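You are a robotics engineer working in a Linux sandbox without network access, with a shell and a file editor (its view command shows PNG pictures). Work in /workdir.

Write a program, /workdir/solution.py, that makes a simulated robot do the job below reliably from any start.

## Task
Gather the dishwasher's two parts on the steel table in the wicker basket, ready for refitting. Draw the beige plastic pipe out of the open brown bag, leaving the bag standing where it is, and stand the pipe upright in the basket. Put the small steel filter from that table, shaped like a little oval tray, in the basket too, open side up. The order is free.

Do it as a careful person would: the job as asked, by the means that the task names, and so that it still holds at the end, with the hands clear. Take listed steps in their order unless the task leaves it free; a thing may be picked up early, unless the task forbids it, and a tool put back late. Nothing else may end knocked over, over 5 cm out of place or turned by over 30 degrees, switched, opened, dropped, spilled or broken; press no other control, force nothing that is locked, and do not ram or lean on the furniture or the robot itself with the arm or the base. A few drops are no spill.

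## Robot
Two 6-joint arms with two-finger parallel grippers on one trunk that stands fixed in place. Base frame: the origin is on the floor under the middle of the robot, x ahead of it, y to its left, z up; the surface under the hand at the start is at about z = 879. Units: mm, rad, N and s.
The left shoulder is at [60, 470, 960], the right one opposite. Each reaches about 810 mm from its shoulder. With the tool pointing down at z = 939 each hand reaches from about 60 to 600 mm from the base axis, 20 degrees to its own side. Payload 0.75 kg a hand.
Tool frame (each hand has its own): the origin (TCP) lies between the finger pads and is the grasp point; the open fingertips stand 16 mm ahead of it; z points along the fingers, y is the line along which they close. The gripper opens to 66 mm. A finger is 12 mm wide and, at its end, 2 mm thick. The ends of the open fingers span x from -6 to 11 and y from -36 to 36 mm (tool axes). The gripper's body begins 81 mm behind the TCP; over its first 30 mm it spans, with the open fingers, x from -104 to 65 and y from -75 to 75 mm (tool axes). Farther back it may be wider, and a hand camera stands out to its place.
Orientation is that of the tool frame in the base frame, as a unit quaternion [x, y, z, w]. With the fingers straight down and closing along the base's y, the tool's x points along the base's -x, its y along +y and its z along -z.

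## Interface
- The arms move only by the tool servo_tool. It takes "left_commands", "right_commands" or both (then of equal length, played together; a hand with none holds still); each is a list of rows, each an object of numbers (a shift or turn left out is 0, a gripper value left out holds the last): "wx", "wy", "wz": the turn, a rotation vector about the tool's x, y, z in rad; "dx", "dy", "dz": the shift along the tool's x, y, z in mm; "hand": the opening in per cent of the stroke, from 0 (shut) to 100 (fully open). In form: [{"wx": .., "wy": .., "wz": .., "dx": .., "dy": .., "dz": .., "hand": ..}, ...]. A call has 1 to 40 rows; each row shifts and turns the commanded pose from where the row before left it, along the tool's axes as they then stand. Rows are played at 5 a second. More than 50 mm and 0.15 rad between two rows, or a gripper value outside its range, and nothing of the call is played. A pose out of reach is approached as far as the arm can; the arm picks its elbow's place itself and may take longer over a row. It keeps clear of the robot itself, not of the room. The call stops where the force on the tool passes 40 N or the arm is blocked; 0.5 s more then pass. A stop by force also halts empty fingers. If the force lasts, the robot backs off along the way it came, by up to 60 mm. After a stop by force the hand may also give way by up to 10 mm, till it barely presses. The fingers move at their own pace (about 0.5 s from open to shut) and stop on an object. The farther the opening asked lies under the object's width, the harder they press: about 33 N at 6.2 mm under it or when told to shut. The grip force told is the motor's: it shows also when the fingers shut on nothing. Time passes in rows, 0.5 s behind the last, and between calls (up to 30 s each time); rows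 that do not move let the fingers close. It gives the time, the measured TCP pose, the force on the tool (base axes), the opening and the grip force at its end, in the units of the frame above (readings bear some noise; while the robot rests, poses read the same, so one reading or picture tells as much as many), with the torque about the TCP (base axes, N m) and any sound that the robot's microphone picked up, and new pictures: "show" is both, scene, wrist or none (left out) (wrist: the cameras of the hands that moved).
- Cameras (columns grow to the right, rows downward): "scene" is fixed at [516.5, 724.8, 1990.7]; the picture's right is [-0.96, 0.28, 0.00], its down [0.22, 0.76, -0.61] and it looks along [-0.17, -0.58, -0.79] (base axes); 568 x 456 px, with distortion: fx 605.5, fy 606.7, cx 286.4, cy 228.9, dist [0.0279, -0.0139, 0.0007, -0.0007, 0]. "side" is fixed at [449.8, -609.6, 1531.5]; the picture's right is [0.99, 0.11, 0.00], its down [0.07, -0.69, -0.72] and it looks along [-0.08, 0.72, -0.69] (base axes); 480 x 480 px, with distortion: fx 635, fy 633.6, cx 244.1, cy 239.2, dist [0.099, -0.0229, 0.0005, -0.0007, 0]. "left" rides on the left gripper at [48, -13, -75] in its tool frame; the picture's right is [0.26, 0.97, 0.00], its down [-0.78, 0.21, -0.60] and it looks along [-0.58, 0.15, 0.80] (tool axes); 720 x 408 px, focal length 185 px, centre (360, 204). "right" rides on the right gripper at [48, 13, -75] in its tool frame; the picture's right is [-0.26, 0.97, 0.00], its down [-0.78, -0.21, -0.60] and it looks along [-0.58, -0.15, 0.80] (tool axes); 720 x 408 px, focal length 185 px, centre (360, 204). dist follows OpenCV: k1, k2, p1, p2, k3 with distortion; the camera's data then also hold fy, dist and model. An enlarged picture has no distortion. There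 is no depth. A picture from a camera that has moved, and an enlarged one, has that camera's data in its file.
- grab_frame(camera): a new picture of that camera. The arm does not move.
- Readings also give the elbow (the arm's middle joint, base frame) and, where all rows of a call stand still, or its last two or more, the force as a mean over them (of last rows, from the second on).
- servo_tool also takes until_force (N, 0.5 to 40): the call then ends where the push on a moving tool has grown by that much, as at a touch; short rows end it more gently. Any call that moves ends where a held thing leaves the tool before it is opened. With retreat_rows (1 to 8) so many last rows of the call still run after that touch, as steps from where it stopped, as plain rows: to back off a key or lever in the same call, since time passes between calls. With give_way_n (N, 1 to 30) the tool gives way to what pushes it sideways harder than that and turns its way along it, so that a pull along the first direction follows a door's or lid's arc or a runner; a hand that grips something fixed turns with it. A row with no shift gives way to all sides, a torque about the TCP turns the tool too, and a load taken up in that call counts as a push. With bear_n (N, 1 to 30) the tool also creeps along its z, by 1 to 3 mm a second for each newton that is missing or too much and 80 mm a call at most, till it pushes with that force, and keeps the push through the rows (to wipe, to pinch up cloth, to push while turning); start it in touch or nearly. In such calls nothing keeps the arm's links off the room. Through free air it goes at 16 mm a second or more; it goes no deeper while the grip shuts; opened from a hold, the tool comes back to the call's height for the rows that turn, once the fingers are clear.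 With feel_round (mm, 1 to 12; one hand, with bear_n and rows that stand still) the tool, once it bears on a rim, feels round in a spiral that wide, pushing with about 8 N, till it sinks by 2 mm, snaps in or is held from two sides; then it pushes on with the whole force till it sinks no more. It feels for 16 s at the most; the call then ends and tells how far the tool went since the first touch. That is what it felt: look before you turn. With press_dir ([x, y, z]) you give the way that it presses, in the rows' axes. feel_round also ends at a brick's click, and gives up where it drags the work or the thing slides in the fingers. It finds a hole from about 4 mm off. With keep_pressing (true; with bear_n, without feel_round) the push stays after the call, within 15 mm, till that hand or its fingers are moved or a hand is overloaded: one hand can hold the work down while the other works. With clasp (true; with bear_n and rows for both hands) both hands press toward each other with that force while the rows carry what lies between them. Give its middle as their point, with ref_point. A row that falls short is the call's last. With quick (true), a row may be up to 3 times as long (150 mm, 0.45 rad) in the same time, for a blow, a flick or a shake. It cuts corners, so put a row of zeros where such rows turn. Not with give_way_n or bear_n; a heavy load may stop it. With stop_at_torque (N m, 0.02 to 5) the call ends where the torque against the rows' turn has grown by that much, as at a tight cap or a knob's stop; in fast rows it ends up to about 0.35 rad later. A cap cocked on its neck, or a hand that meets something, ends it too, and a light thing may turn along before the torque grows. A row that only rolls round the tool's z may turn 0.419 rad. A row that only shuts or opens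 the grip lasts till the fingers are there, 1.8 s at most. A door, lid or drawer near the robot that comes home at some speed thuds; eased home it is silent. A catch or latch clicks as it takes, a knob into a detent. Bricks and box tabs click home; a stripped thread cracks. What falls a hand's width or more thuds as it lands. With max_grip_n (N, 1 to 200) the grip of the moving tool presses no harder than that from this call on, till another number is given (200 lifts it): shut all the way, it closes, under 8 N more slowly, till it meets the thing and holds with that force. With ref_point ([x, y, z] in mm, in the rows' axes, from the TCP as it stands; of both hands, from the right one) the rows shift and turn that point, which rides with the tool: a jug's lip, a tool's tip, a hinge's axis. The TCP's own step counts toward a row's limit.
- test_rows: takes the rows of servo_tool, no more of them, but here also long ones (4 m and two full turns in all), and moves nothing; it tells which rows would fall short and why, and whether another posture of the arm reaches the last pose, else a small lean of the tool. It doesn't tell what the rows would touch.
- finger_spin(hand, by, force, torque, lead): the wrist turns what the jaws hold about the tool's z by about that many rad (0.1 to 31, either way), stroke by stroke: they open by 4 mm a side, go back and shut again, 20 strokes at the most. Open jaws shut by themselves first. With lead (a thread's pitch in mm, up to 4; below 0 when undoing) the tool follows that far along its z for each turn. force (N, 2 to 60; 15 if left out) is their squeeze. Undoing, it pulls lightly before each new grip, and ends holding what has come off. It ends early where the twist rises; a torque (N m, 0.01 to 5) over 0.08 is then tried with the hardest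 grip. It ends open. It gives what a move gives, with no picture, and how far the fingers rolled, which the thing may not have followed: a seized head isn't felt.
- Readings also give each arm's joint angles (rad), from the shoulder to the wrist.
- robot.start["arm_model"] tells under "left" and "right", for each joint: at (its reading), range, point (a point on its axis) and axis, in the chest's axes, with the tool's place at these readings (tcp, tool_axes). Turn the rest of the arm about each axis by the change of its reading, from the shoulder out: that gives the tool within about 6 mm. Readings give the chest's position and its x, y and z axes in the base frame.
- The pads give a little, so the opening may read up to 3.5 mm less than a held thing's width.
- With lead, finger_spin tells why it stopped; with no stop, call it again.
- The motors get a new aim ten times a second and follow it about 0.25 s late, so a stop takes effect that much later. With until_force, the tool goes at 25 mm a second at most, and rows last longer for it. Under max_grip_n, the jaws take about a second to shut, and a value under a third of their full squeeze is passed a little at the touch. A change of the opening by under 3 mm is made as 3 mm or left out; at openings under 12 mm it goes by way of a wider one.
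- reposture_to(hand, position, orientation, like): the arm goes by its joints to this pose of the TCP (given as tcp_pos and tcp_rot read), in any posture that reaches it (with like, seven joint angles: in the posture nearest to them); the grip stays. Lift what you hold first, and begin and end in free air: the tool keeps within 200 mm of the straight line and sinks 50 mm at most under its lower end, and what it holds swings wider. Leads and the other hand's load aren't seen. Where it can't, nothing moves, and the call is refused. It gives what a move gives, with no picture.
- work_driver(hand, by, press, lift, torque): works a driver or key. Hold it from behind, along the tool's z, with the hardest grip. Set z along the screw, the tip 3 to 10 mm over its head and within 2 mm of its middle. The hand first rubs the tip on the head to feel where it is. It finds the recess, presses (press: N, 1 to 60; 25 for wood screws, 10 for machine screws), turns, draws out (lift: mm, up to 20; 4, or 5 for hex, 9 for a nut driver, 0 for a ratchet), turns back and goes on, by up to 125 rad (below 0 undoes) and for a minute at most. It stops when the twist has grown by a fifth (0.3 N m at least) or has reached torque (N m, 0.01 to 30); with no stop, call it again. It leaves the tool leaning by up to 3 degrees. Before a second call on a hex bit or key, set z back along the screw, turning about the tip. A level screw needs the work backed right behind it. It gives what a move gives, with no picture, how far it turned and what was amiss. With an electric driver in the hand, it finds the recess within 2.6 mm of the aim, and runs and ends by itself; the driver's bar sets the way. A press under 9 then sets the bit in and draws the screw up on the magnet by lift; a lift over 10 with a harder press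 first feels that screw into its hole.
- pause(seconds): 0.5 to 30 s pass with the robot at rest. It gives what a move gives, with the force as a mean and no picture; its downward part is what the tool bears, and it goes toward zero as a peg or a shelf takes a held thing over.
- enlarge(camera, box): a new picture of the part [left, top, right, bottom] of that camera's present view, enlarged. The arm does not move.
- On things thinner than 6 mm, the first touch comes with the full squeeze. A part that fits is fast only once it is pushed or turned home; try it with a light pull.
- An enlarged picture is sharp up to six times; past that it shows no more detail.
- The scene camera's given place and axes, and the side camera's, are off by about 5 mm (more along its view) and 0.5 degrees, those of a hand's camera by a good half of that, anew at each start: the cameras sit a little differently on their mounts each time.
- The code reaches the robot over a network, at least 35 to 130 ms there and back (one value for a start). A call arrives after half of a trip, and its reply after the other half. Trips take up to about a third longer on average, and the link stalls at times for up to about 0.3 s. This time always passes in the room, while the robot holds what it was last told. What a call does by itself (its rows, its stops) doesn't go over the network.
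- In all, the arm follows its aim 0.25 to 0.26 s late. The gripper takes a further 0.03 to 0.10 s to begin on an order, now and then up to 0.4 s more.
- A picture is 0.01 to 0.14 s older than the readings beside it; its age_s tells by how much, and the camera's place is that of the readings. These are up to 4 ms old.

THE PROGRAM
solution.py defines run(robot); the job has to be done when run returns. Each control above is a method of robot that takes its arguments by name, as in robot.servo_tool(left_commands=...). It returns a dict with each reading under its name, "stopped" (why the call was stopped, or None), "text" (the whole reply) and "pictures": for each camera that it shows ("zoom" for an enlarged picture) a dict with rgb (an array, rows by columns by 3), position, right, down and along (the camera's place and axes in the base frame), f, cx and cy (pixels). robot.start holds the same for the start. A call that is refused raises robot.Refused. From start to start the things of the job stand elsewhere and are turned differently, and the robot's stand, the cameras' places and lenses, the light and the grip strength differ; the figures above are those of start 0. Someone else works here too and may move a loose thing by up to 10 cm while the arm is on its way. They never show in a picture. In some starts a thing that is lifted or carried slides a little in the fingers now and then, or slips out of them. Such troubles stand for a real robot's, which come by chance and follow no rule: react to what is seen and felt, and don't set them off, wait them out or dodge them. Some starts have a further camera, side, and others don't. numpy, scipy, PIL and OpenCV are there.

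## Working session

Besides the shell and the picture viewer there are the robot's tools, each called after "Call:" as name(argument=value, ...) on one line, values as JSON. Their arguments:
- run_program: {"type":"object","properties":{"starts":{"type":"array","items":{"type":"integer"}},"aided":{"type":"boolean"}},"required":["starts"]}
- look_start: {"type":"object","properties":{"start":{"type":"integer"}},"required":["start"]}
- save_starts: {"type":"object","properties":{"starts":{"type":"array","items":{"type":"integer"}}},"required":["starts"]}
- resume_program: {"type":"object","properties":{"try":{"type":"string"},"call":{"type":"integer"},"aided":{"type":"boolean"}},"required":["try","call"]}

Start 0 reads:
time: 0.0
left_tcp_pos: [270.4, 104.8, 1139.9]
left_tcp_rot: [0.001, 1.0, 0.005, -0.003]
left_wrist_force: [1.2, -0.6, 0.4]
left_torque: [-0.01, -0.03, -0.02]
left_width: 66.0
left_grasp_force: 0.1
left_joint angles: [1.047, 0.298, 0.0, 0.894, 0.002, 1.962, 1.045]
left_elbow: [133.0, 344.0, 1229.0]
right_tcp_pos: [263.8, -120.6, 1140.0]
right_tcp_rot: [-0.001, 1.0, -0.005, -0.004]
right_wrist_force: [-0.7, 0.0, 0.1]
right_torque: [-0.02, 0.01, 0.02]
right_width: 66.0
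right_grasp_force: 0.2
right_joint angles: [1.042, 0.223, 0.0, 1.005, 0.002, 1.925, 1.04]
right_elbow: [123.0, -363.1, 1239.0]
chest position: [0.1, -0.1, 960.2]
chest axes: [[1.0, 0.0, 0.0], [0.0, 1.0, 0.0], [0.0, 0.0, 1.0]]
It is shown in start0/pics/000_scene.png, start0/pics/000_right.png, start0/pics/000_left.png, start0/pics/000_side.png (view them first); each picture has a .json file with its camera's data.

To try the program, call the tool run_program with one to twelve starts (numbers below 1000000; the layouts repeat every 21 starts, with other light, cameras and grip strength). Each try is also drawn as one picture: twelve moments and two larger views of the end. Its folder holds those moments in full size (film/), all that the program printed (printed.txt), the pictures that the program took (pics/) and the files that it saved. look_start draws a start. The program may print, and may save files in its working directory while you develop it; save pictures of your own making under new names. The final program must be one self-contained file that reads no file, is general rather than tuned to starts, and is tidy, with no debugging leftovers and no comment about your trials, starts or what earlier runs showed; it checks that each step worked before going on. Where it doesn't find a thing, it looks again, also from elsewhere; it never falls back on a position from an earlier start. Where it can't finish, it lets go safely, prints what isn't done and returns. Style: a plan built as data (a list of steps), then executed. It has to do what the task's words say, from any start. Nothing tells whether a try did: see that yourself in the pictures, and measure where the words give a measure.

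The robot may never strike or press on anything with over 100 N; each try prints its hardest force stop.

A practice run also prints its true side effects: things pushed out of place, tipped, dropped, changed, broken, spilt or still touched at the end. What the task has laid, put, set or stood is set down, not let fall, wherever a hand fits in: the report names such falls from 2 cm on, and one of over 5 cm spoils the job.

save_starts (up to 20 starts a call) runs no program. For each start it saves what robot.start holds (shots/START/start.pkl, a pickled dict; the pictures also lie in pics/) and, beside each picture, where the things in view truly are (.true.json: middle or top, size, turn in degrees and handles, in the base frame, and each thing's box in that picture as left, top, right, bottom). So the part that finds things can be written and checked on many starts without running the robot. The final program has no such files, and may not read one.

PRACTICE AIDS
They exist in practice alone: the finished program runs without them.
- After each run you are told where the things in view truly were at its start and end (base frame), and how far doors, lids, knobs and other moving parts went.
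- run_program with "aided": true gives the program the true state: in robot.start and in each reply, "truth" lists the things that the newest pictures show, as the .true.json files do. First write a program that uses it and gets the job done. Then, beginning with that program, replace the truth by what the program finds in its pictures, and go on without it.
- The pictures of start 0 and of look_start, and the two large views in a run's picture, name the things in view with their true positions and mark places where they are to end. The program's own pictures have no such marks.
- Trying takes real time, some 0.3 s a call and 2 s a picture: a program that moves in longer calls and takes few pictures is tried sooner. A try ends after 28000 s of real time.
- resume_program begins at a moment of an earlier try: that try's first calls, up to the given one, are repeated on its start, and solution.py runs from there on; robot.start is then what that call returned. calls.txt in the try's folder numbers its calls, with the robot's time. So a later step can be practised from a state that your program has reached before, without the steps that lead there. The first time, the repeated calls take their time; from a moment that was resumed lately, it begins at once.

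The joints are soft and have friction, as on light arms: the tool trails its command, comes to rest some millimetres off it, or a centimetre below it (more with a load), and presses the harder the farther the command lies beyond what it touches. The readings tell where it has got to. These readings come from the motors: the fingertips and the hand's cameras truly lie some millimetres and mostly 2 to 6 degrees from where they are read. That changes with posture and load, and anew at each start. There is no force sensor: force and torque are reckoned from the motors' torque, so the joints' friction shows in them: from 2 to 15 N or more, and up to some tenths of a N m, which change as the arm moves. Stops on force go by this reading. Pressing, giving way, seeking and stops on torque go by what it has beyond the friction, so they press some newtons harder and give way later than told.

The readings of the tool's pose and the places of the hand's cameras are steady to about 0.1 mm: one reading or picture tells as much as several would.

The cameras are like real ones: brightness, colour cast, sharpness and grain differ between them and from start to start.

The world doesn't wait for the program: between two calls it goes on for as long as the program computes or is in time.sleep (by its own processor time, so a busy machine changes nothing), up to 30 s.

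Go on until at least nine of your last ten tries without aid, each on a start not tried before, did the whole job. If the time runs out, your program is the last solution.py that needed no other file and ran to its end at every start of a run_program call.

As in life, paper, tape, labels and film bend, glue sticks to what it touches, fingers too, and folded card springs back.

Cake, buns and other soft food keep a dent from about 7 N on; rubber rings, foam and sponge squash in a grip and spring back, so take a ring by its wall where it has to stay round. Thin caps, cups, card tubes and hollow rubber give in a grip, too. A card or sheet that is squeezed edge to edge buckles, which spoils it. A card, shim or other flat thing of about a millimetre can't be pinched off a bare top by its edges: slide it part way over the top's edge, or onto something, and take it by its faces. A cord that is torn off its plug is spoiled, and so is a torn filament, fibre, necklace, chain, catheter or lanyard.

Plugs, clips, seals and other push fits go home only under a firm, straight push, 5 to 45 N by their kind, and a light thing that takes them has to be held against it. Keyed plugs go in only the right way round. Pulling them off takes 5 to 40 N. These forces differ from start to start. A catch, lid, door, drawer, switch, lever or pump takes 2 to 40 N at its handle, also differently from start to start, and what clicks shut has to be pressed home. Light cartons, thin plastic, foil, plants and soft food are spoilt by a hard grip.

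```bash
cd /workdir; ls -laR . | head -50; cat start0/pics/*.json; nproc; free -g; python3 -c "import sys, numpy, scipy, cv2, PIL; print(sys.version, numpy.__version__, scipy.__version__, cv2.__version__, PIL.__version__)"; pip list 2>/dev/null
```

```text
.:
total 16
drwxr-xr-x  4 agent agent 4096 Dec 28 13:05 .
drwxr-xr-x 22 root  root  4096 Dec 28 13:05 ..
drwxr-xr-x  2 agent agent 4096 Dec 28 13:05 pics
drwxr-xr-x  3 agent agent 4096 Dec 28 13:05 start0

./pics:
total 8
drwxr-xr-x 2 agent agent 4096 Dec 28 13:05 .
drwxr-xr-x 4 agent agent 4096 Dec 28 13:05 ..

./start0:
total 12
drwxr-xr-x 3 agent agent 4096 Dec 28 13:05 .
drwxr-xr-x 4 agent agent 4096 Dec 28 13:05 ..
drwxr-xr-x 2 agent agent 4096 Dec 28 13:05 pics

./start0/pics:
total 1356
drwxr-xr-x 2 agent agent   4096 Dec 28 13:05 .
drwxr-xr-x 3 agent agent   4096 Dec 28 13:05 ..
-rw-r--r-- 1 agent agent    193 Jan  1  1970 000_left.json
-rw-r--r-- 1 agent agent 382736 Jan  1  1970 000_left.png
-rw-r--r-- 1 agent agent    199 Jan  1  1970 000_right.json
-rw-r--r-- 1 agent agent 365160 Jan  1  1970 000_right.png
-rw-r--r-- 1 agent agent    274 Jan  1  1970 000_scene.json
-rw-r--r-- 1 agent agent 322116 Jan  1  1970 000_scene.png
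-rw-r--r-- 1 agent agent    272 Jan  1  1970 000_side.json
-rw-r--r-- 1 agent agent 282763 Jan  1  1970 000_side.png
{"position": [222.3, 91.8, 1213.9], "right": [-0.2543, 0.967, 0.0133], "down": [0.7806, 0.1972, 0.593], "along": [0.5708, 0.1612, -0.8051], "f": 184.7, "cx": 360.0, "cy": 204.0, "age_s": 0.035}{"position": [215.6, -106.6, 1214.4], "right": [0.2548, 0.9669, -0.0108], "down": [0.7808, -0.1991, 0.5923], "along": [0.5705, -0.1593, -0.8057], "f": 184.7, "cx": 360.0, "cy": 204.0, "age_s": 0.038}{"position": [516.5, 724.8, 1990.7], "right": [-0.9601, 0.2795, 0.0], "down": [0.222, 0.7626, -0.6076], "along": [-0.1699, -0.5834, -0.7942], "f": 605.5, "cx": 286.4, "cy": 228.9, "fy": 606.7, "dist": [0.0279, -0.0139, 0.0007, -0.0007, 0], "model": "radial", "age_s": 0.061}{"position": [449.8, -609.6, 1531.5], "right": [0.9943, 0.1062, 0.0], "down": [0.0735, -0.688, -0.722], "along": [-0.0767, 0.7179, -0.6919], "f": 635.0, "cx": 244.1, "cy": 239.2, "fy": 633.6, "dist": [0.099, -0.0229, 0.0005, -0.0007, 0], "model": "radial", "age_s": 0.101}2
               total        used        free      shared  buff/cache   available
Mem:               3           0           3           0           0           3
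Swap:              0           0           0
3.13.15 (main, Aug  5 2026, 12:25:43) [GCC 15.3.0] 2.3.5 1.16.1 4.12.0 12.3.0
```

View /workdir/start0/pics/000_scene.png

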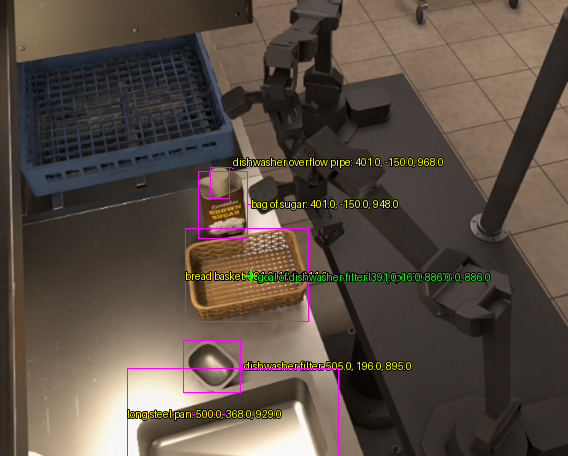

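View /workdir/start0/pics/000_side.png

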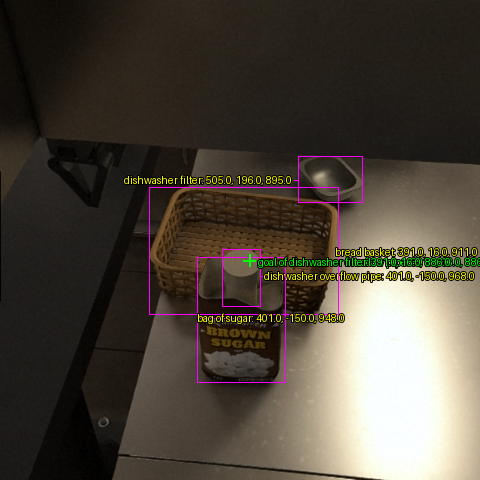

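View /workdir/start0/pics/000_left.png

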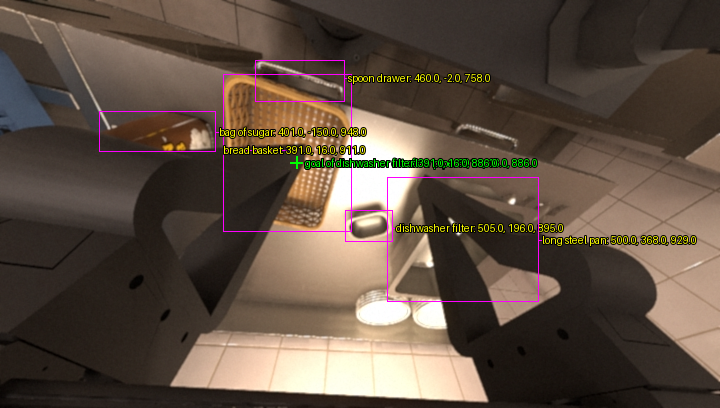

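View /workdir/start0/pics/000_right.png

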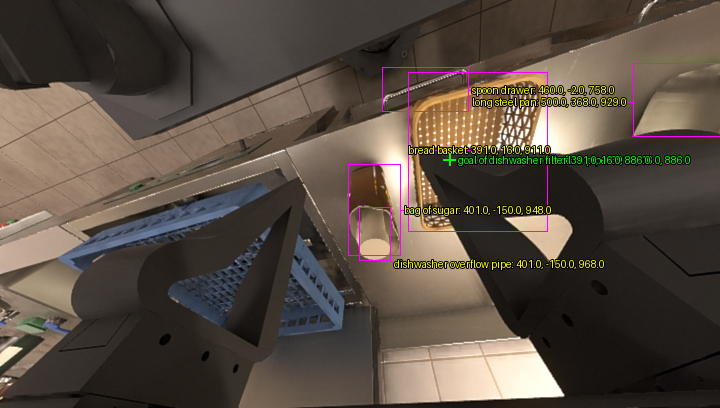

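Call:
save_starts(starts=[0,1,2,3,4,5,6,7,8,9,10,11,12,13,14,15,16,17,18,19])

```text
shots/0: start.pkl, pics/000_scene.true.json, pics/000_right.true.json, pics/000_left.true.json, pics/000_side.true.json
shots/1: start.pkl, pics/000_scene.true.json, pics/000_right.true.json, pics/000_left.true.json, pics/000_side.true.json
shots/2: start.pkl, pics/000_scene.true.json, pics/000_right.true.json, pics/000_left.true.json, pics/000_side.true.json
shots/3: start.pkl, pics/000_scene.true.json, pics/000_right.true.json, pics/000_left.true.json, pics/000_side.true.json
shots/4: start.pkl, pics/000_scene.true.json, pics/000_right.true.json, pics/000_left.true.json, pics/000_side.true.json
shots/5: start.pkl, pics/000_scene.true.json, pics/000_right.true.json, pics/000_left.true.json, pics/000_side.true.json
shots/6: start.pkl, pics/000_scene.true.json, pics/000_right.true.json, pics/000_left.true.json, pics/000_side.true.json
shots/7: start.pkl, pics/000_scene.true.json, pics/000_right.true.json, pics/000_left.true.json, pics/000_side.true.json
shots/8: start.pkl, pics/000_scene.true.json, pics/000_right.true.json, pics/000_left.true.json, pics/000_side.true.json
shots/9: start.pkl, pics/000_scene.true.json, pics/000_right.true.json, pics/000_left.true.json, pics/000_side.true.json
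shots/10: start.pkl, pics/000_scene.true.json, pics/000_right.true.json, pics/000_left.true.json, pics/000_side.true.json
shots/11: start.pkl, pics/000_scene.true.json, pics/000_right.true.json, pics/000_left.true.json, pics/000_side.true.json
shots/12: start.pkl, pics/000_scene.true.json, pics/000_right.true.json, pics/000_left.true.json, pics/000_side.true.json
shots/13: start.pkl, pics/000_scene.true.json, pics/000_right.true.json, pics/000_left.true.json, pics/000_side.true.json
shots/14: start.pkl, pics/000_scene.true.json, pics/000_right.true.json, pics/000_left.true.json, pics/000_side.true.json
shots/15: start.pkl, pics/000_scene.true.json, pics/000_right.true.json, pics/000_left.true.json, pics/000_side.true.json
shots/16: start.pkl, pics/000_scene.true.json, pics/000_right.true.json, pics/000_left.true.json, pics/000_side.true.json
shots/17: start.pkl, pics/000_scene.true.json, pics/000_right.true.json, pics/000_left.true.json, pics/000_side.true.json
shots/18: start.pkl, pics/000_scene.true.json, pics/000_right.true.json, pics/000_left.true.json, pics/000_side.true.json
shots/19: start.pkl, pics/000_scene.true.json, pics/000_right.true.json, pics/000_left.true.json, pics/000_side.true.json
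```

```bash
cd /workdir; ls -R shots/0 shots/1; cat shots/0/pics/000_scene.true.json; echo; cat shots/0/pics/000_right.true.json; python3 -c "
import pickle
d=pickle.load(open('shots/0/start.pkl','rb'))
for k,v in d.items():
    if k=='pictures':
        for c,p in v.items(): print(c,{a:(b if a!='rgb' else b.shape) for a,b in p.items()})
    else: print(k,':',v)
"
```

```text
shots/0:
pics
start.pkl

shots/0/pics:
000_left.json
000_left.png
000_left.true.json
000_right.json
000_right.png
000_right.true.json
000_scene.json
000_scene.png
000_scene.true.json
000_side.json
000_side.png
000_side.true.json

shots/1:
pics
start.pkl

shots/1/pics:
000_left.json
000_left.png
000_left.true.json
000_right.json
000_right.png
000_right.true.json
000_scene.json
000_scene.png
000_scene.true.json
000_side.json
000_side.png
000_side.true.json
{"time_s": 0.0, "things": [{"name": "dishwasher overflow pipe", "centre": [401.0, -150.0, 968.0], "size": [40.0, 40.0, 172.0], "yaw": 180.0, "tilt": 0, "foot_top_z": [882.0, 1054.0], "box": [210, 167, 229, 198]}, {"name": "bread basket", "centre": [391.0, 16.0, 911.0], "size": [230.0, 160.0, 65.0], "yaw": 176.0, "tilt": 0, "foot_top_z": [879.0, 944.0], "box": [185, 228, 308, 321]}, {"name": "dishwasher filter", "centre": [505.0, 196.0, 895.0], "size": [92.0, 67.0, 32.0], "yaw": -59.0, "tilt": 0, "foot_top_z": [879.0, 911.0], "box": [183, 340, 240, 392]}, {"name": "bag of sugar", "centre": [401.0, -150.0, 948.0], "size": [91.0, 64.0, 138.0], "yaw": 180.0, "tilt": 0, "foot_top_z": [879.0, 1017.0], "box": [198, 171, 247, 238]}, {"name": "long steel pan", "centre": [500.0, 368.0, 929.0], "size": [325.0, 176.0, 100.0], "yaw": -180.0, "tilt": 0, "foot_top_z": [879.0, 979.0], "box": [127, 368, 338, 460]}, {"name": "spoon drawer", "centre": [460.0, -2.0,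 758.0], "handles": [[266.0, -2.0, 775.0]], "moves": "slides", "axis": [-1.0, 0.0, 0.0], "now": 0.0, "shut_open": [0.0, 384.0]}]}
{"time_s": 0.0, "things": [{"name": "dishwasher overflow pipe", "centre": [401.0, -150.0, 968.0], "size": [40.0, 40.0, 172.0], "yaw": 180.0, "tilt": 0, "foot_top_z": [882.0, 1054.0], "box": [359, 207, 390, 260]}, {"name": "bread basket", "centre": [391.0, 16.0, 911.0], "size": [230.0, 160.0, 65.0], "yaw": 176.0, "tilt": 0, "foot_top_z": [879.0, 944.0], "box": [408, 72, 547, 231]}, {"name": "dishwasher filter", "centre": [505.0, 196.0, 895.0], "size": [92.0, 67.0, 32.0], "yaw": -59.0, "tilt": 0, "foot_top_z": [879.0, 911.0]}, {"name": "bag of sugar", "centre": [401.0, -150.0, 948.0], "size": [91.0, 64.0, 138.0], "yaw": 180.0, "tilt": 0, "foot_top_z": [879.0, 1017.0], "box": [348, 164, 400, 255]}, {"name": "long steel pan", "centre": [500.0, 368.0, 929.0], "size": [325.0, 176.0, 100.0], "yaw": -180.0, "tilt": 0, "foot_top_z": [879.0, 979.0], "box": [633, 63, 720, 136]}, {"name": "spoon drawer", "centre": [460.0, -2.0, 758.0], "handles": [[266.0, -2.0, 775.0]], "moves": "slides", "axis": [-1.0, 0.0, 0.0], "now": 0.0, "shut_open": [0.0, 384.0], "box": [382, 67, 468, 111]}]}stopped : None
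text : time: 0.0
left_tcp_pos: [270.4, 104.8, 1139.9]
left_tcp_rot: [0.001, 1.0, 0.005, -0.003]
left_wrist_force: [1.2, -0.6, 0.4]
left_torque: [-0.01, -0.03, -0.02]
left_width: 66.0
left_grasp_force: 0.1
left_joint angles: [1.047, 0.298, 0.0, 0.894, 0.002, 1.962, 1.045]
left_elbow: [133.0, 344.0, 1229.0]
right_tcp_pos: [263.8, -120.6, 1140.0]
right_tcp_rot: [-0.001, 1.0, -0.005, -0.004]
right_wrist_force: [-0.7, 0.0, 0.1]
right_torque: [-0.02, 0.01, 0.02]
right_width: 66.0
right_grasp_force: 0.2
right_joint angles: [1.042, 0.223, 0.0, 1.005, 0.002, 1.925, 1.04]
right_elbow: [123.0, -363.1, 1239.0]
chest position: [0.1, -0.1, 960.2]
chest axes: [[1.0, 0.0, 0.0], [0.0, 1.0, 0.0], [0.0, 0.0, 1.0]]
time : 0.0
left_tcp_pos : [270.4, 104.8, 1139.9]
left_tcp_rot : [0.001, 1.0, 0.005, -0.003]
left_wrist_force : [1.2, -0.6, 0.4]
left_torque : [-0.01, -0.03, -0.02]
left_width : 66.0
left_grasp_force : 0.1
left_joint angles : [1.047, 0.298, 0.0, 0.894, 0.002, 1.962, 1.045]
left_elbow : [133.0, 344.0, 1229.0]
right_tcp_pos : [263.8, -120.6, 1140.0]
right_tcp_rot : [-0.001, 1.0, -0.005, -0.004]
right_wrist_force : [-0.7, 0.0, 0.1]
right_torque : [-0.02, 0.01, 0.02]
right_width : 66.0
right_grasp_force : 0.2
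right_joint angles : [1.042, 0.223, 0.0, 1.005, 0.002, 1.925, 1.04]
right_elbow : [123.0, -363.1, 1239.0]
chest position : [0.1, -0.1, 960.2]
chest axes : [[1.0, 0.0, 0.0], [0.0, 1.0, 0.0], [0.0, 0.0, 1.0]]
scene {'position': array([ 516.5,  724.8, 1990.7]), 'right': array([-0.9601,  0.2795,  0.    ]), 'down': array([ 0.222 ,  0.7626, -0.6076]), 'along': array([-0.1699, -0.5834, -0.7942]), 'f': 605.5, 'cx': 286.4, 'cy': 228.9, 'fy': 606.7, 'dist': array([ 0.0279, -0.0139,  0.0007, -0.0007,  0.    ]), 'model': 'radial', 'age_s': 0.061, 'rgb': (456, 568, 3)}
right {'position': array([ 215.6, -106.6, 1214.4]), 'right': array([ 0.2548,  0.9669, -0.0108]), 'down': array([ 0.7808, -0.1991,  0.5923]), 'along': array([ 0.5705, -0.1593, -0.8057]), 'f': 184.7, 'cx': 360.0, 'cy': 204.0, 'age_s': 0.038, 'rgb': (408, 720, 3)}
left {'position': array([ 222.3,   91.8, 1213.9]), 'right': array([-0.2543,  0.967 ,  0.0133]), 'down': array([0.7806, 0.1972, 0.593 ]), 'along': array([ 0.5708,  0.1612, -0.8051]), 'f': 184.7, 'cx': 360.0, 'cy': 204.0, 'age_s': 0.035, 'rgb': (408, 720, 3)}
side {'position': array([ 449.8, -609.6, 1531.5]), 'right': array([0.9943, 0.1062, 0.    ]), 'down': array([ 0.0735, -0.688 , -0.722 ]), 'along': array([-0.0767,  0.7179, -0.6919]), 'f': 635.0, 'cx': 244.1, 'cy': 239.2, 'fy': 633.6, 'dist': array([ 0.099 , -0.0229,  0.0005, -0.0007,  0.    ]), 'model': 'radial', 'age_s': 0.101, 'rgb': (480, 480, 3)}
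arm_model : {'left': {'at': [1.04772, 0.29897, 0.0, 0.89431, 0.00087, 1.96158, 1.04615], 'range': [[-3.05433, 3.05433], [-1.81514, 1.22173], [0.0, 0.0], [0.03491, 3.10669], [-3.05433, 3.05433], [-1.8326, 2.19911], [-3.05433, 3.05433]], 'point': [[60.0, 470.0, -48.1], [60.0, 470.0, 0.0], [60.0, 470.0, 0.0], [132.6, 344.2, 269.2], [225.4, 183.1, 342.9], [271.9, 102.6, 379.8], [271.1, 103.7, 275.0]], 'axis': [[0.0, 0.0, -1.0], [0.8663, 0.4995, 0.0], [0.0, 0.0, 0.0], [0.8663, 0.4995, 0.0], [-0.4643, 0.8053, -0.3686], [0.8665, 0.4992, -0.0009], [0.0073, -0.011, 0.9999]], 'slides': [False, False, False, False, False, False, False], 'tcp': [270.5, 104.8, 180.0], 'tool_axes': [[-1.0, 0.0011, 0.0065], [0.0012, 0.9999, 0.0109], [-0.0065, 0.011, -0.9999]]}, 'right': {'at': [1.04231, 0.22288, 0.0, 1.00618, 0.0014, 1.9251, 1.04039], 'range': [[-3.05433, 3.05433], [-1.81514, 1.22173], [0.0, 0.0], [0.03491, 3.10669], [-3.05433, 3.05433], [-1.8326, 2.19911], [-3.05433, 3.05433]], 'point': [[60.0, -470.0, -48.0], [60.0, -470.0, 0.0], [60.0, -470.0, 0.0], [122.7, -362.6, 279.4], [217.7, -199.9, 346.5], [265.2, -118.5, 380.0], [264.4, -119.6, 275.2]], 'axis': [[0.0, 0.0, 1.0], [-0.8636, 0.5042, 0.0], [0.0, 0.0, 0.0], [-0.8636, 0.5042, 0.0], [0.475, 0.8136, 0.3352], [-0.8638, 0.5038, 0.0013], [-0.0074, -0.01, -0.9999]], 'slides': [False, False, False, False, False, False, False], 'tcp': [263.8, -120.5, 180.3], 'tool_axes': [[-1.0, -0.0016, 0.0066], [-0.0016, 0.9999, -0.01], [-0.0066, -0.01, -0.9999]]}}
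```

Call:
save_starts(starts=[20,21,22,23,24,25,26,27,28,29,30,31,32,33,34,35,36,37,38,39])

```text
shots/20: start.pkl, pics/000_scene.true.json, pics/000_right.true.json, pics/000_left.true.json, pics/000_side.true.json
shots/21: start.pkl, pics/000_scene.true.json, pics/000_right.true.json, pics/000_left.true.json, pics/000_side.true.json
shots/22: start.pkl, pics/000_scene.true.json, pics/000_right.true.json, pics/000_left.true.json, pics/000_side.true.json
shots/23: start.pkl, pics/000_scene.true.json, pics/000_right.true.json, pics/000_left.true.json, pics/000_side.true.json
shots/24: start.pkl, pics/000_scene.true.json, pics/000_right.true.json, pics/000_left.true.json, pics/000_side.true.json
shots/25: start.pkl, pics/000_scene.true.json, pics/000_right.true.json, pics/000_left.true.json, pics/000_side.true.json
shots/26: start.pkl, pics/000_scene.true.json, pics/000_right.true.json, pics/000_left.true.json, pics/000_side.true.json
shots/27: start.pkl, pics/000_scene.true.json, pics/000_right.true.json, pics/000_left.true.json, pics/000_side.true.json
shots/28: start.pkl, pics/000_scene.true.json, pics/000_right.true.json, pics/000_left.true.json, pics/000_side.true.json
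shots/29: start.pkl, pics/000_scene.true.json, pics/000_right.true.json, pics/000_left.true.json, pics/000_side.true.json
shots/30: start.pkl, pics/000_scene.true.json, pics/000_right.true.json, pics/000_left.true.json, pics/000_side.true.json
shots/31: start.pkl, pics/000_scene.true.json, pics/000_right.true.json, pics/000_left.true.json, pics/000_side.true.json
shots/32: start.pkl, pics/000_scene.true.json, pics/000_right.true.json, pics/000_left.true.json, pics/000_side.true.json
shots/33: start.pkl, pics/000_scene.true.json, pics/000_right.true.json, pics/000_left.true.json, pics/000_side.true.json
shots/34: start.pkl, pics/000_scene.true.json, pics/000_right.true.json, pics/000_left.true.json, pics/000_side.true.json
shots/35: start.pkl, pics/000_scene.true.json, pics/000_right.true.json, pics/000_left.true.json, pics/000_side.true.json
shots/36: start.pkl, pics/000_scene.true.json, pics/000_right.true.json, pics/000_left.true.json, pics/000_side.true.json
shots/37: start.pkl, pics/000_scene.true.json, pics/000_right.true.json, pics/000_left.true.json, pics/000_side.true.json
shots/38: start.pkl, pics/000_scene.true.json, pics/000_right.true.json, pics/000_left.true.json, pics/000_side.true.json
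shots/39: start.pkl, pics/000_scene.true.json, pics/000_right.true.json, pics/000_left.true.json, pics/000_side.true.json
```

```bash
cd /workdir; cat > summ.py <<'E'
import pickle, json, glob, sys
import numpy as np
def truth(s):
    T={}
    for f in glob.glob(f'shots/{s}/pics/*.true.json'):
        for t in json.load(open(f))['things']:
            T.setdefault(t['name'],t)
    return T
if __name__=='__main__':
  for s in range(int(sys.argv[1]),int(sys.argv[2])):
    d=pickle.load(open(f'shots/{s}/start.pkl','rb'))
    T=truth(s)
    print(s, list(d['pictures']), d['left_tcp_pos'], d['right_tcp_pos'], d['chest position'], np.round(d['pictures']['scene']['position']), d['pictures']['scene']['rgb'].shape, d['pictures']['scene']['f'])
    for n,t in T.items():
        print('    ',n,t['centre'],t.get('size'),t.get('yaw'),t.get('tilt'),t.get('foot_top_z'))
E
python3 summ.py 0 24
```

```text
0 ['scene', 'right', 'left', 'side'] [270.4, 104.8, 1139.9] [263.8, -120.6, 1140.0] [0.1, -0.1, 960.2] [ 516.  725. 1991.] (456, 568, 3) 605.5
     dishwasher overflow pipe [401.0, -150.0, 968.0] [40.0, 40.0, 172.0] 180.0 0 [882.0, 1054.0]
     bread basket [391.0, 16.0, 911.0] [230.0, 160.0, 65.0] 176.0 0 [879.0, 944.0]
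     dishwasher filter [505.0, 196.0, 895.0] [92.0, 67.0, 32.0] -59.0 0 [879.0, 911.0]
     bag of sugar [401.0, -150.0, 948.0] [91.0, 64.0, 138.0] 180.0 0 [879.0, 1017.0]
     long steel pan [500.0, 368.0, 929.0] [325.0, 176.0, 100.0] -180.0 0 [879.0, 979.0]
     spoon drawer [460.0, -2.0, 758.0] None None None None
1 ['scene', 'right', 'left', 'side'] [270.9, 103.7, 1139.3] [274.6, -95.6, 1140.6] [-0.0, -0.1, 959.9] [ 564.  648. 1968.] (456, 568, 3) 605.5
     dishwasher overflow pipe [441.0, -150.0, 968.0] [40.0, 40.0, 172.0] 180.0 0 [882.0, 1054.0]
     bread basket [477.0, 26.0, 911.0] [230.0, 160.0, 65.0] -2.0 0 [879.0, 944.0]
     dishwasher filter [434.0, 189.0, 895.0] [92.0, 67.0, 32.0] 164.0 0 [879.0, 911.0]
     bag of sugar [441.0, -150.0, 948.0] [91.0, 64.0, 138.0] 180.0 0 [879.0, 1017.0]
     long steel pan [550.0, 368.0, 929.0] [325.0, 176.0, 100.0] -180.0 0 [879.0, 979.0]
2 ['scene', 'right', 'left', 'side'] [299.8, 189.2, 1140.7] [221.8, -684.7, 1129.9] [0.2, -0.0, 959.8] [-369.  912. 2192.] (456, 568, 3) 605.5
     dishwasher overflow pipe [656.0, -100.0, 968.0] [40.0, 40.0, 172.0] 180.0 0 [882.0, 1054.0]
     bread basket [599.0, 80.0, 911.0] [230.0, 160.0, 65.0] -158.0 0 [879.0, 944.0]
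     dishwasher filter [674.0, 256.0, 895.0] [92.0, 67.0, 32.0] -15.0 0 [879.0, 911.0]
     long steel pan [550.0, 418.0, 929.0] [325.0, 176.0, 100.0] -180.0 0 [879.0, 979.0]
     hood washer start button [321.0, -804.0, 740.0] None None None None
3 ['scene', 'right', 'left', 'side'] [310.8, 170.8, 1140.5] [436.4, -756.6, 1117.5] [0.0, -0.2, 959.9] [ 241.  496. 1674.] (456, 568, 3) 605.5
     dishwasher overflow pipe [595.0, -100.0, 968.0] [40.0, 40.0, 172.0] 180.0 0 [882.0, 1054.0]
     bread basket [568.0, 59.0, 911.0] [230.0, 160.0, 65.0] -9.0 0 [879.0, 944.0]
     dishwasher filter [530.0, 206.0, 895.0] [92.0, 67.0, 32.0] 4.0 0 [879.0, 911.0]
     wash rack [575.0, -564.0, 921.0] [498.0, 498.0, 85.0] -90.0 0 [879.0, 964.0]
     long steel pan [500.0, 418.0, 929.0] [325.0, 176.0, 100.0] 180.0 0 [879.0, 979.0]
     hood washer spray arm [575.0, -564.0, 808.0] None None None None
     hood washer start button [271.0, -804.0, 740.0] None None None None
     spoon drawer [460.0, 48.0, 758.0] None None None None
     bag of sugar [595.0, -100.0, 948.0] [91.0, 64.0, 138.0] 180.0 0 [879.0, 1017.0]
4 ['scene', 'right', 'left', 'side'] [297.9, 192.1, 1141.0] [442.2, -738.5, 1136.8] [-0.0, 0.0, 959.9] [ 208.  542. 1727.] (456, 568, 3) 604.4
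     dishwasher overflow pipe [520.0, -104.0, 968.0] [40.0, 40.0, 172.0] 180.0 0 [882.0, 1054.0]
     bread basket [577.0, 61.0, 911.0] [230.0, 160.0, 65.0] 14.0 0 [879.0, 944.0]
     dishwasher filter [491.0, 276.0, 895.0] [92.0, 67.0, 32.0] -128.0 0 [879.0, 911.0]
     wash rack [575.0, -514.0, 921.0] [498.0, 498.0, 85.0] -90.0 0 [879.0, 964.0]
     long steel pan [500.0, 468.0, 929.0] [325.0, 176.0, 100.0] -180.0 0 [879.0, 979.0]
     hood washer spray arm [575.0, -514.0, 808.0] None None None None
     bag of sugar [520.0, -104.0, 948.0] [91.0, 64.0, 138.0] 180.0 0 [879.0, 1017.0]
     spoon drawer [460.0, 98.0, 758.0] None None None None
     hood washer start button [271.0, -754.0, 740.0] None None None None
5 ['scene', 'right', 'left', 'side'] [302.7, 184.0, 1141.7] [274.5, -94.5, 1140.1] [-0.0, 0.1, 960.0] [-136.  944. 2266.] (456, 568, 3) 605.5
     dishwasher overflow pipe [460.0, -150.0, 968.0] [40.0, 40.0, 172.0] 180.0 0 [882.0, 1054.0]
     bread basket [563.0, 113.0, 911.0] [230.0, 160.0, 65.0] -166.0 0 [879.0, 944.0]
     dishwasher filter [339.0, 187.0, 895.0] [92.0, 67.0, 32.0] -21.0 0 [879.0, 911.0]
     bag of sugar [460.0, -150.0, 948.0] [91.0, 64.0, 138.0] 180.0 0 [879.0, 1017.0]
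     long steel pan [500.0, 368.0, 929.0] [325.0, 176.0, 100.0] 180.0 0 [879.0, 979.0]
     soup spoon [450.0, 488.0, 884.0] [190.0, 40.0, 10.0] 180.0 0 [879.0, 889.0]
     spoon drawer [460.0, -2.0, 758.0] None None None None
6 ['scene', 'right', 'left', 'side'] [272.2, 100.3, 1139.9] [196.1, -701.2, 1129.0] [0.1, -0.1, 960.0] [ 207.  477. 1728.] (456, 568, 3) 524.5
     dishwasher overflow pipe [570.0, -149.0, 968.0] [40.0, 40.0, 172.0] 180.0 0 [882.0, 1054.0]
     bread basket [585.0, -4.0, 911.0] [230.0, 160.0, 65.0] 171.0 0 [879.0, 944.0]
     dishwasher filter [564.0, 184.0, 895.0] [92.0, 67.0, 32.0] -140.0 0 [879.0, 911.0]
     hood washer start button [321.0, -754.0, 740.0] None None None None
     bag of sugar [570.0, -149.0, 948.0] [91.0, 64.0, 138.0] 180.0 0 [879.0, 1017.0]
7 ['scene', 'right', 'left', 'side'] [307.6, 176.2, 1140.5] [438.2, -753.7, 1121.2] [-0.0, -0.0, 960.1] [  78.  462. 2164.] (456, 568, 3) 605.5
     dishwasher overflow pipe [696.0, -100.0, 968.0] [40.0, 40.0, 172.0] 180.0 0 [882.0, 1054.0]
     bread basket [651.0, 57.0, 911.0] [230.0, 160.0, 65.0] -165.0 0 [879.0, 944.0]
     dishwasher filter [549.0, 251.0, 895.0] [92.0, 67.0, 32.0] -27.0 0 [879.0, 911.0]
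     wash rack [575.0, -564.0, 921.0] [498.0, 498.0, 85.0] -90.0 0 [879.0, 964.0]
     long steel pan [500.0, 418.0, 929.0] [325.0, 176.0, 100.0] -180.0 0 [879.0, 979.0]
     hood washer spray arm [575.0, -564.0, 808.0] None None None None
     spoon drawer [460.0, 48.0, 758.0] None None None None
8 ['scene', 'right', 'left', 'side'] [294.4, 198.1, 1140.6] [284.3, -58.5, 1139.4] [-0.0, -0.0, 959.9] [ 690.  475. 1705.] (456, 568, 3) 496.9
     dishwasher overflow pipe [467.0, -100.0, 968.0] [40.0, 40.0, 172.0] 180.0 0 [882.0, 1054.0]
     bread basket [507.0, 45.0, 911.0] [230.0, 160.0, 65.0] -178.0 0 [879.0, 944.0]
     dishwasher filter [542.0, 244.0, 895.0] [92.0, 67.0, 32.0] -34.0 0 [879.0, 911.0]
     bag of sugar [467.0, -100.0, 948.0] [91.0, 64.0, 138.0] 180.0 0 [879.0, 1017.0]
     long steel pan [550.0, 418.0, 929.0] [325.0, 176.0, 100.0] 180.0 0 [879.0, 979.0]
9 ['scene', 'right', 'left', 'side'] [258.2, 133.3, 1140.8] [455.6, -736.3, 1136.8] [-0.2, -0.1, 960.0] [  99.  337. 1880.] (456, 568, 3) 605.5
     dishwasher overflow pipe [570.0, -88.0, 968.0] [40.0, 40.0, 172.0] 180.0 0 [882.0, 1054.0]
     bread basket [554.0, 69.0, 911.0] [230.0, 160.0, 65.0] -18.0 0 [879.0, 944.0]
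     dishwasher filter [472.0, 289.0, 895.0] [92.0, 67.0, 32.0] -33.0 0 [879.0, 911.0]
     wash rack [625.0, -514.0, 921.0] [498.0, 498.0, 85.0] -90.0 0 [879.0, 964.0]
     hood washer spray arm [625.0, -514.0, 808.0] None None None None
     bag of sugar [570.0, -88.0, 948.0] [91.0, 64.0, 138.0] 180.0 0 [879.0, 1017.0]
10 ['scene', 'right', 'left', 'side'] [296.1, 196.0, 1140.7] [443.6, -747.3, 1121.2] [-0.1, 0.1, 960.0] [ 411.  357. 1909.] (456, 568, 3) 605.5
     dishwasher overflow pipe [620.0, -100.0, 968.0] [40.0, 40.0, 172.0] 180.0 0 [882.0, 1054.0]
     bread basket [680.0, 88.0, 911.0] [230.0, 160.0, 65.0] -140.0 0 [879.0, 944.0]
     dishwasher filter [461.0, 225.0, 895.0] [92.0, 67.0, 32.0] 156.0 0 [879.0, 911.0]
     wash rack [575.0, -564.0, 921.0] [498.0, 498.0, 85.0] -90.0 0 [879.0, 964.0]
     long steel pan [500.0, 418.0, 929.0] [325.0, 176.0, 100.0] 180.0 0 [879.0, 979.0]
     hood washer spray arm [575.0, -564.0, 808.0] None None None None
     spoon drawer [460.0, 48.0, 758.0] None None None None
     soup spoon [450.0, 538.0, 884.0] [190.0, 40.0, 10.0] 180.0 0 [879.0, 889.0]
11 ['scene', 'right', 'left', 'side'] [266.5, 115.7, 1140.6] [268.5, -111.1, 1140.3] [-0.0, -0.1, 960.0] [ 586.  525. 1646.] (456, 568, 3) 525.2
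     dishwasher overflow pipe [483.0, -150.0, 968.0] [40.0, 40.0, 172.0] 180.0 0 [882.0, 1054.0]
     bread basket [468.0, 2.0, 911.0] [230.0, 160.0, 65.0] 12.0 0 [879.0, 944.0]
     dishwasher filter [521.0, 197.0, 895.0] [92.0, 67.0, 32.0] -171.0 0 [879.0, 911.0]
     bag of sugar [483.0, -150.0, 948.0] [91.0, 64.0, 138.0] 180.0 0 [879.0, 1017.0]
     long steel pan [550.0, 368.0, 929.0] [325.0, 176.0, 100.0] -180.0 0 [879.0, 979.0]
12 ['scene', 'right', 'left', 'side'] [296.0, 195.6, 1173.1] [474.5, -698.6, 1114.7] [-0.1, -0.1, 959.9] [ 278.  530. 1796.] (456, 568, 3) 572.2
     dishwasher overflow pipe [482.0, -50.0, 968.0] [40.0, 40.0, 172.0] 180.0 0 [882.0, 1054.0]
     bread basket [539.0, 110.0, 911.0] [230.0, 160.0, 65.0] -13.0 0 [879.0, 944.0]
     dishwasher filter [328.0, 300.0, 895.0] [92.0, 67.0, 32.0] -32.0 0 [879.0, 911.0]
     wash rack [575.0, -514.0, 921.0] [498.0, 498.0, 85.0] -90.0 0 [879.0, 964.0]
     hood washer spray arm [575.0, -514.0, 808.0] None None None None
     bag of sugar [482.0, -50.0, 948.0] [91.0, 64.0, 138.0] 180.0 0 [879.0, 1017.0]
     long steel pan [500.0, 468.0, 929.0] [325.0, 176.0, 100.0] -180.0 0 [879.0, 979.0]
     hood washer start button [271.0, -754.0, 740.0] None None None None
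13 ['scene', 'right', 'left', 'side'] [261.5, 125.2, 1140.6] [410.0, -779.5, 1134.4] [0.0, 0.0, 960.0] [  18.  229. 1814.] (456, 568, 3) 605.5
     dishwasher overflow pipe [520.0, -144.0, 968.0] [40.0, 40.0, 172.0] 180.0 0 [882.0, 1054.0]
     bread basket [520.0, 16.0, 911.0] [230.0, 160.0, 65.0] 180.0 0 [879.0, 944.0]
     dishwasher filter [513.0, 162.0, 895.0] [92.0, 67.0, 32.0] -20.0 0 [879.0, 911.0]
     wash rack [575.0, -564.0, 921.0] [498.0, 498.0, 85.0] -90.0 0 [879.0, 964.0]
     bag of sugar [520.0, -144.0, 948.0] [91.0, 64.0, 138.0] 180.0 0 [879.0, 1017.0]
     hood washer spray arm [575.0, -564.0, 808.0] None None None None
     spoon drawer [460.0, 48.0, 758.0] None None None None
     long steel pan [500.0, 418.0, 929.0] [325.0, 176.0, 100.0] 180.0 0 [879.0, 979.0]
14 ['scene', 'right', 'left', 'side'] [274.4, 96.4, 1139.5] [383.7, -807.5, 1139.4] [-0.1, 0.1, 960.0] [ 577.  293. 1889.] (456, 568, 3) 587.6
     dishwasher overflow pipe [565.0, -200.0, 968.0] [40.0, 40.0, 172.0] 180.0 0 [882.0, 1054.0]
     bread basket [565.0, -40.0, 911.0] [230.0, 160.0, 65.0] -180.0 0 [879.0, 944.0]
     dishwasher filter [553.0, 151.0, 895.0] [92.0, 67.0, 32.0] 141.0 0 [879.0, 911.0]
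     wash rack [575.0, -664.0, 921.0] [498.0, 498.0, 85.0] -90.0 0 [879.0, 964.0]
     long steel pan [500.0, 318.0, 929.0] [325.0, 176.0, 100.0] -180.0 0 [879.0, 979.0]
     hood washer spray arm [575.0, -664.0, 808.0] None None None None
     spoon drawer [460.0, -52.0, 758.0] None None None None
15 ['scene', 'right', 'left', 'side'] [292.3, 200.0, 1141.1] [218.4, -685.4, 1128.1] [-0.1, 0.0, 959.9] [ 463.  644. 1690.] (456, 568, 3) 550.5
     dishwasher overflow pipe [570.0, -120.0, 968.0] [40.0, 40.0, 172.0] 180.0 0 [882.0, 1054.0]
     bread basket [551.0, 61.0, 911.0] [230.0, 160.0, 65.0] 6.0 0 [879.0, 944.0]
     dishwasher filter [617.0, 260.0, 895.0] [92.0, 67.0, 32.0] -59.0 0 [879.0, 911.0]
     hood washer start button [321.0, -754.0, 740.0] None None None None
     long steel pan [550.0, 468.0, 929.0] [325.0, 176.0, 100.0] 180.0 0 [879.0, 979.0]
16 ['scene', 'right', 'left', 'side'] [301.8, 186.2, 1141.0] [395.4, -469.9, 1036.8] [-0.0, -0.1, 959.9] [ 460.  489. 1779.] (456, 568, 3) 468.3
     dishwasher overflow pipe [473.0, -100.0, 968.0] [40.0, 40.0, 172.0] 180.0 0 [882.0, 1054.0]
     bread basket [480.0, 54.0, 911.0] [230.0, 160.0, 65.0] 167.0 0 [879.0, 944.0]
     dishwasher filter [500.0, 256.0, 895.0] [92.0, 67.0, 32.0] 25.0 0 [879.0, 911.0]
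     wash rack [575.0, -564.0, 921.0] [498.0, 498.0, 85.0] -90.0 0 [879.0, 964.0]
     hood washer spray arm [575.0, -564.0, 808.0] None None None None
     hood washer overflow pipe [341.0, -314.0, 720.0] [40.0, 40.0, 140.0] -180.0 0 [650.0, 790.0]
     long steel pan [500.0, 418.0, 929.0] [325.0, 176.0, 100.0] -180.0 0 [879.0, 979.0]
     bag of sugar [473.0, -100.0, 948.0] [91.0, 64.0, 138.0] 180.0 0 [879.0, 1017.0]
     spoon drawer [460.0, 48.0, 758.0] None None None None
17 ['scene', 'right', 'left', 'side'] [260.5, 127.3, 1140.1] [219.9, -679.1, 1138.4] [0.0, -0.0, 960.0] [ 475.  613. 1597.] (456, 568, 3) 547.5
     dishwasher overflow pipe [507.0, -100.0, 968.0] [40.0, 40.0, 172.0] 180.0 0 [882.0, 1054.0]
     bread basket [579.0, 73.0, 911.0] [230.0, 160.0, 65.0] -2.0 0 [879.0, 944.0]
     dishwasher filter [370.0, 220.0, 895.0] [92.0, 67.0, 32.0] 123.0 0 [879.0, 911.0]
     bag of sugar [507.0, -100.0, 948.0] [91.0, 64.0, 138.0] 180.0 0 [879.0, 1017.0]
     hood washer start button [321.0, -804.0, 740.0] None None None None
18 ['scene', 'right', 'left', 'side'] [309.0, 174.5, 1140.5] [281.2, -70.3, 1139.3] [-0.1, -0.1, 959.8] [ 470.  650. 1582.] (456, 568, 3) 529.5
     dishwasher overflow pipe [441.0, -100.0, 968.0] [40.0, 40.0, 172.0] 180.0 0 [882.0, 1054.0]
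     bread basket [476.0, 64.0, 911.0] [230.0, 160.0, 65.0] -176.0 0 [879.0, 944.0]
     dishwasher filter [485.0, 232.0, 895.0] [92.0, 67.0, 32.0] 46.0 0 [879.0, 911.0]
     bag of sugar [441.0, -100.0, 948.0] [91.0, 64.0, 138.0] 180.0 0 [879.0, 1017.0]
     long steel pan [500.0, 418.0, 929.0] [325.0, 176.0, 100.0] 180.0 0 [879.0, 979.0]
     spoon drawer [460.0, 48.0, 758.0] None None None None
19 ['scene', 'right', 'left', 'side'] [256.5, 136.1, 1141.3] [437.7, -744.8, 1134.6] [0.2, -0.1, 960.2] [ 498.  514. 1775.] (456, 568, 3) 546.7
     dishwasher overflow pipe [520.0, -116.0, 968.0] [40.0, 40.0, 172.0] 180.0 0 [882.0, 1054.0]
     bread basket [509.0, 46.0, 911.0] [230.0, 160.0, 65.0] -166.0 0 [879.0, 944.0]
     dishwasher filter [408.0, 258.0, 895.0] [92.0, 67.0, 32.0] -76.0 0 [879.0, 911.0]
     wash rack [575.0, -514.0, 921.0] [498.0, 498.0, 85.0] -90.0 0 [879.0, 964.0]
     bag of sugar [520.0, -116.0, 948.0] [91.0, 64.0, 138.0] 180.0 0 [879.0, 1017.0]
     hood washer spray arm [575.0, -514.0, 808.0] None None None None
     hood washer start button [271.0, -754.0, 740.0] None None None None
     spoon drawer [460.0, 98.0, 758.0] None None None None
20 ['scene', 'right', 'left', 'side'] [303.7, 181.9, 1140.8] [220.9, -685.7, 1130.0] [-0.1, -0.0, 959.9] [ -96.  257. 1792.] (456, 568, 3) 605.5
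     dishwasher overflow pipe [508.0, -100.0, 968.0] [40.0, 40.0, 172.0] 180.0 0 [882.0, 1054.0]
     bread basket [532.0, 40.0, 911.0] [230.0, 160.0, 65.0] 4.0 0 [879.0, 944.0]
     dishwasher filter [410.0, 250.0, 895.0] [92.0, 67.0, 32.0] -89.0 0 [879.0, 911.0]
     bag of sugar [508.0, -100.0, 948.0] [91.0, 64.0, 138.0] 180.0 0 [879.0, 1017.0]
     long steel pan [550.0, 418.0, 929.0] [325.0, 176.0, 100.0] 180.0 0 [879.0, 979.0]
     hood washer start button [321.0, -804.0, 740.0] None None None None
21 ['scene', 'right', 'left', 'side'] [255.3, 137.9, 1163.4] [280.3, -76.8, 1139.6] [-0.0, 0.2, 960.0] [ 559.  867. 1852.] (456, 568, 3) 605.5
     dishwasher overflow pipe [401.0, -150.0, 968.0] [40.0, 40.0, 172.0] 180.0 0 [882.0, 1054.0]
     bread basket [391.0, 16.0, 911.0] [230.0, 160.0, 65.0] 176.0 0 [879.0, 944.0]
     dishwasher filter [505.0, 196.0, 895.0] [92.0, 67.0, 32.0] -59.0 0 [879.0, 911.0]
     bag of sugar [401.0, -150.0, 948.0] [91.0, 64.0, 138.0] 180.0 0 [879.0, 1017.0]
     long steel pan [500.0, 368.0, 929.0] [325.0, 176.0, 100.0] -180.0 0 [879.0, 979.0]
     spoon drawer [460.0, -2.0, 758.0] None None None None
22 ['scene', 'right', 'left', 'side'] [264.2, 120.1, 1139.8] [263.6, -120.4, 1141.2] [0.0, 0.2, 960.2] [ 607.  783. 1844.] (456, 568, 3) 605.5
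     dishwasher overflow pipe [441.0, -150.0, 968.0] [40.0, 40.0, 172.0] 180.0 0 [882.0, 1054.0]
     bread basket [477.0, 26.0, 911.0] [230.0, 160.0, 65.0] -2.0 0 [879.0, 944.0]
     dishwasher filter [434.0, 189.0, 895.0] [92.0, 67.0, 32.0] 164.0 0 [879.0, 911.0]
     bag of sugar [441.0, -150.0, 948.0] [91.0, 64.0, 138.0] 180.0 0 [879.0, 1017.0]
     long steel pan [550.0, 368.0, 929.0] [325.0, 176.0, 100.0] 180.0 0 [879.0, 979.0]
23 ['scene', 'right', 'left', 'side'] [303.8, 182.7, 1140.4] [221.9, -684.6, 1130.2] [0.1, 0.1, 960.1] [ 405.  791. 2049.] (456, 568, 3) 602.6
     dishwasher overflow pipe [656.0, -100.0, 968.0] [40.0, 40.0, 172.0] 180.0 0 [882.0, 1054.0]
     bread basket [599.0, 80.0, 911.0] [230.0, 160.0, 65.0] -158.0 0 [879.0, 944.0]
     dishwasher filter [674.0, 256.0, 895.0] [92.0, 67.0, 32.0] -15.0 0 [879.0, 911.0]
     long steel pan [550.0, 418.0, 929.0] [325.0, 176.0, 100.0] -180.0 0 [879.0, 979.0]
     hood washer start button [321.0, -804.0, 740.0] None None None None
```

```bash
cd /workdir; mkdir -p view; cat > mont.py <<'E'
import pickle, sys, numpy as np, cv2
def mont(ims, cols):
    h=max(i.shape[0] for i in ims); w=max(i.shape[1] for i in ims)
    rows=(len(ims)+cols-1)//cols
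    M=np.zeros((rows*h,cols*w,3),np.uint8)
    for k,i in enumerate(ims):
        M[k//cols*h:k//cols*h+i.shape[0],k%cols*w:k%cols*w+i.shape[1]]=i
    return M
if __name__=='__main__':
    cam=sys.argv[1]; ims=[]
    for s in range(int(sys.argv[2]),int(sys.argv[3])):
        d=pickle.load(open(f'shots/{s}/start.pkl','rb'))
        if cam in d['pictures']:
            i=d['pictures'][cam]['rgb'][:,:,::-1].copy()
            cv2.putText(i,str(s),(5,25),0,0.8,(0,255,0),2); ims.append(i)
    cv2.imwrite(sys.argv[5],mont(ims,int(sys.argv[4])))
E
python3 mont.py scene 0 12 4 view/a.png; python3 mont.py scene 12 24 4 view/b.png
```

```text
(no output)
```

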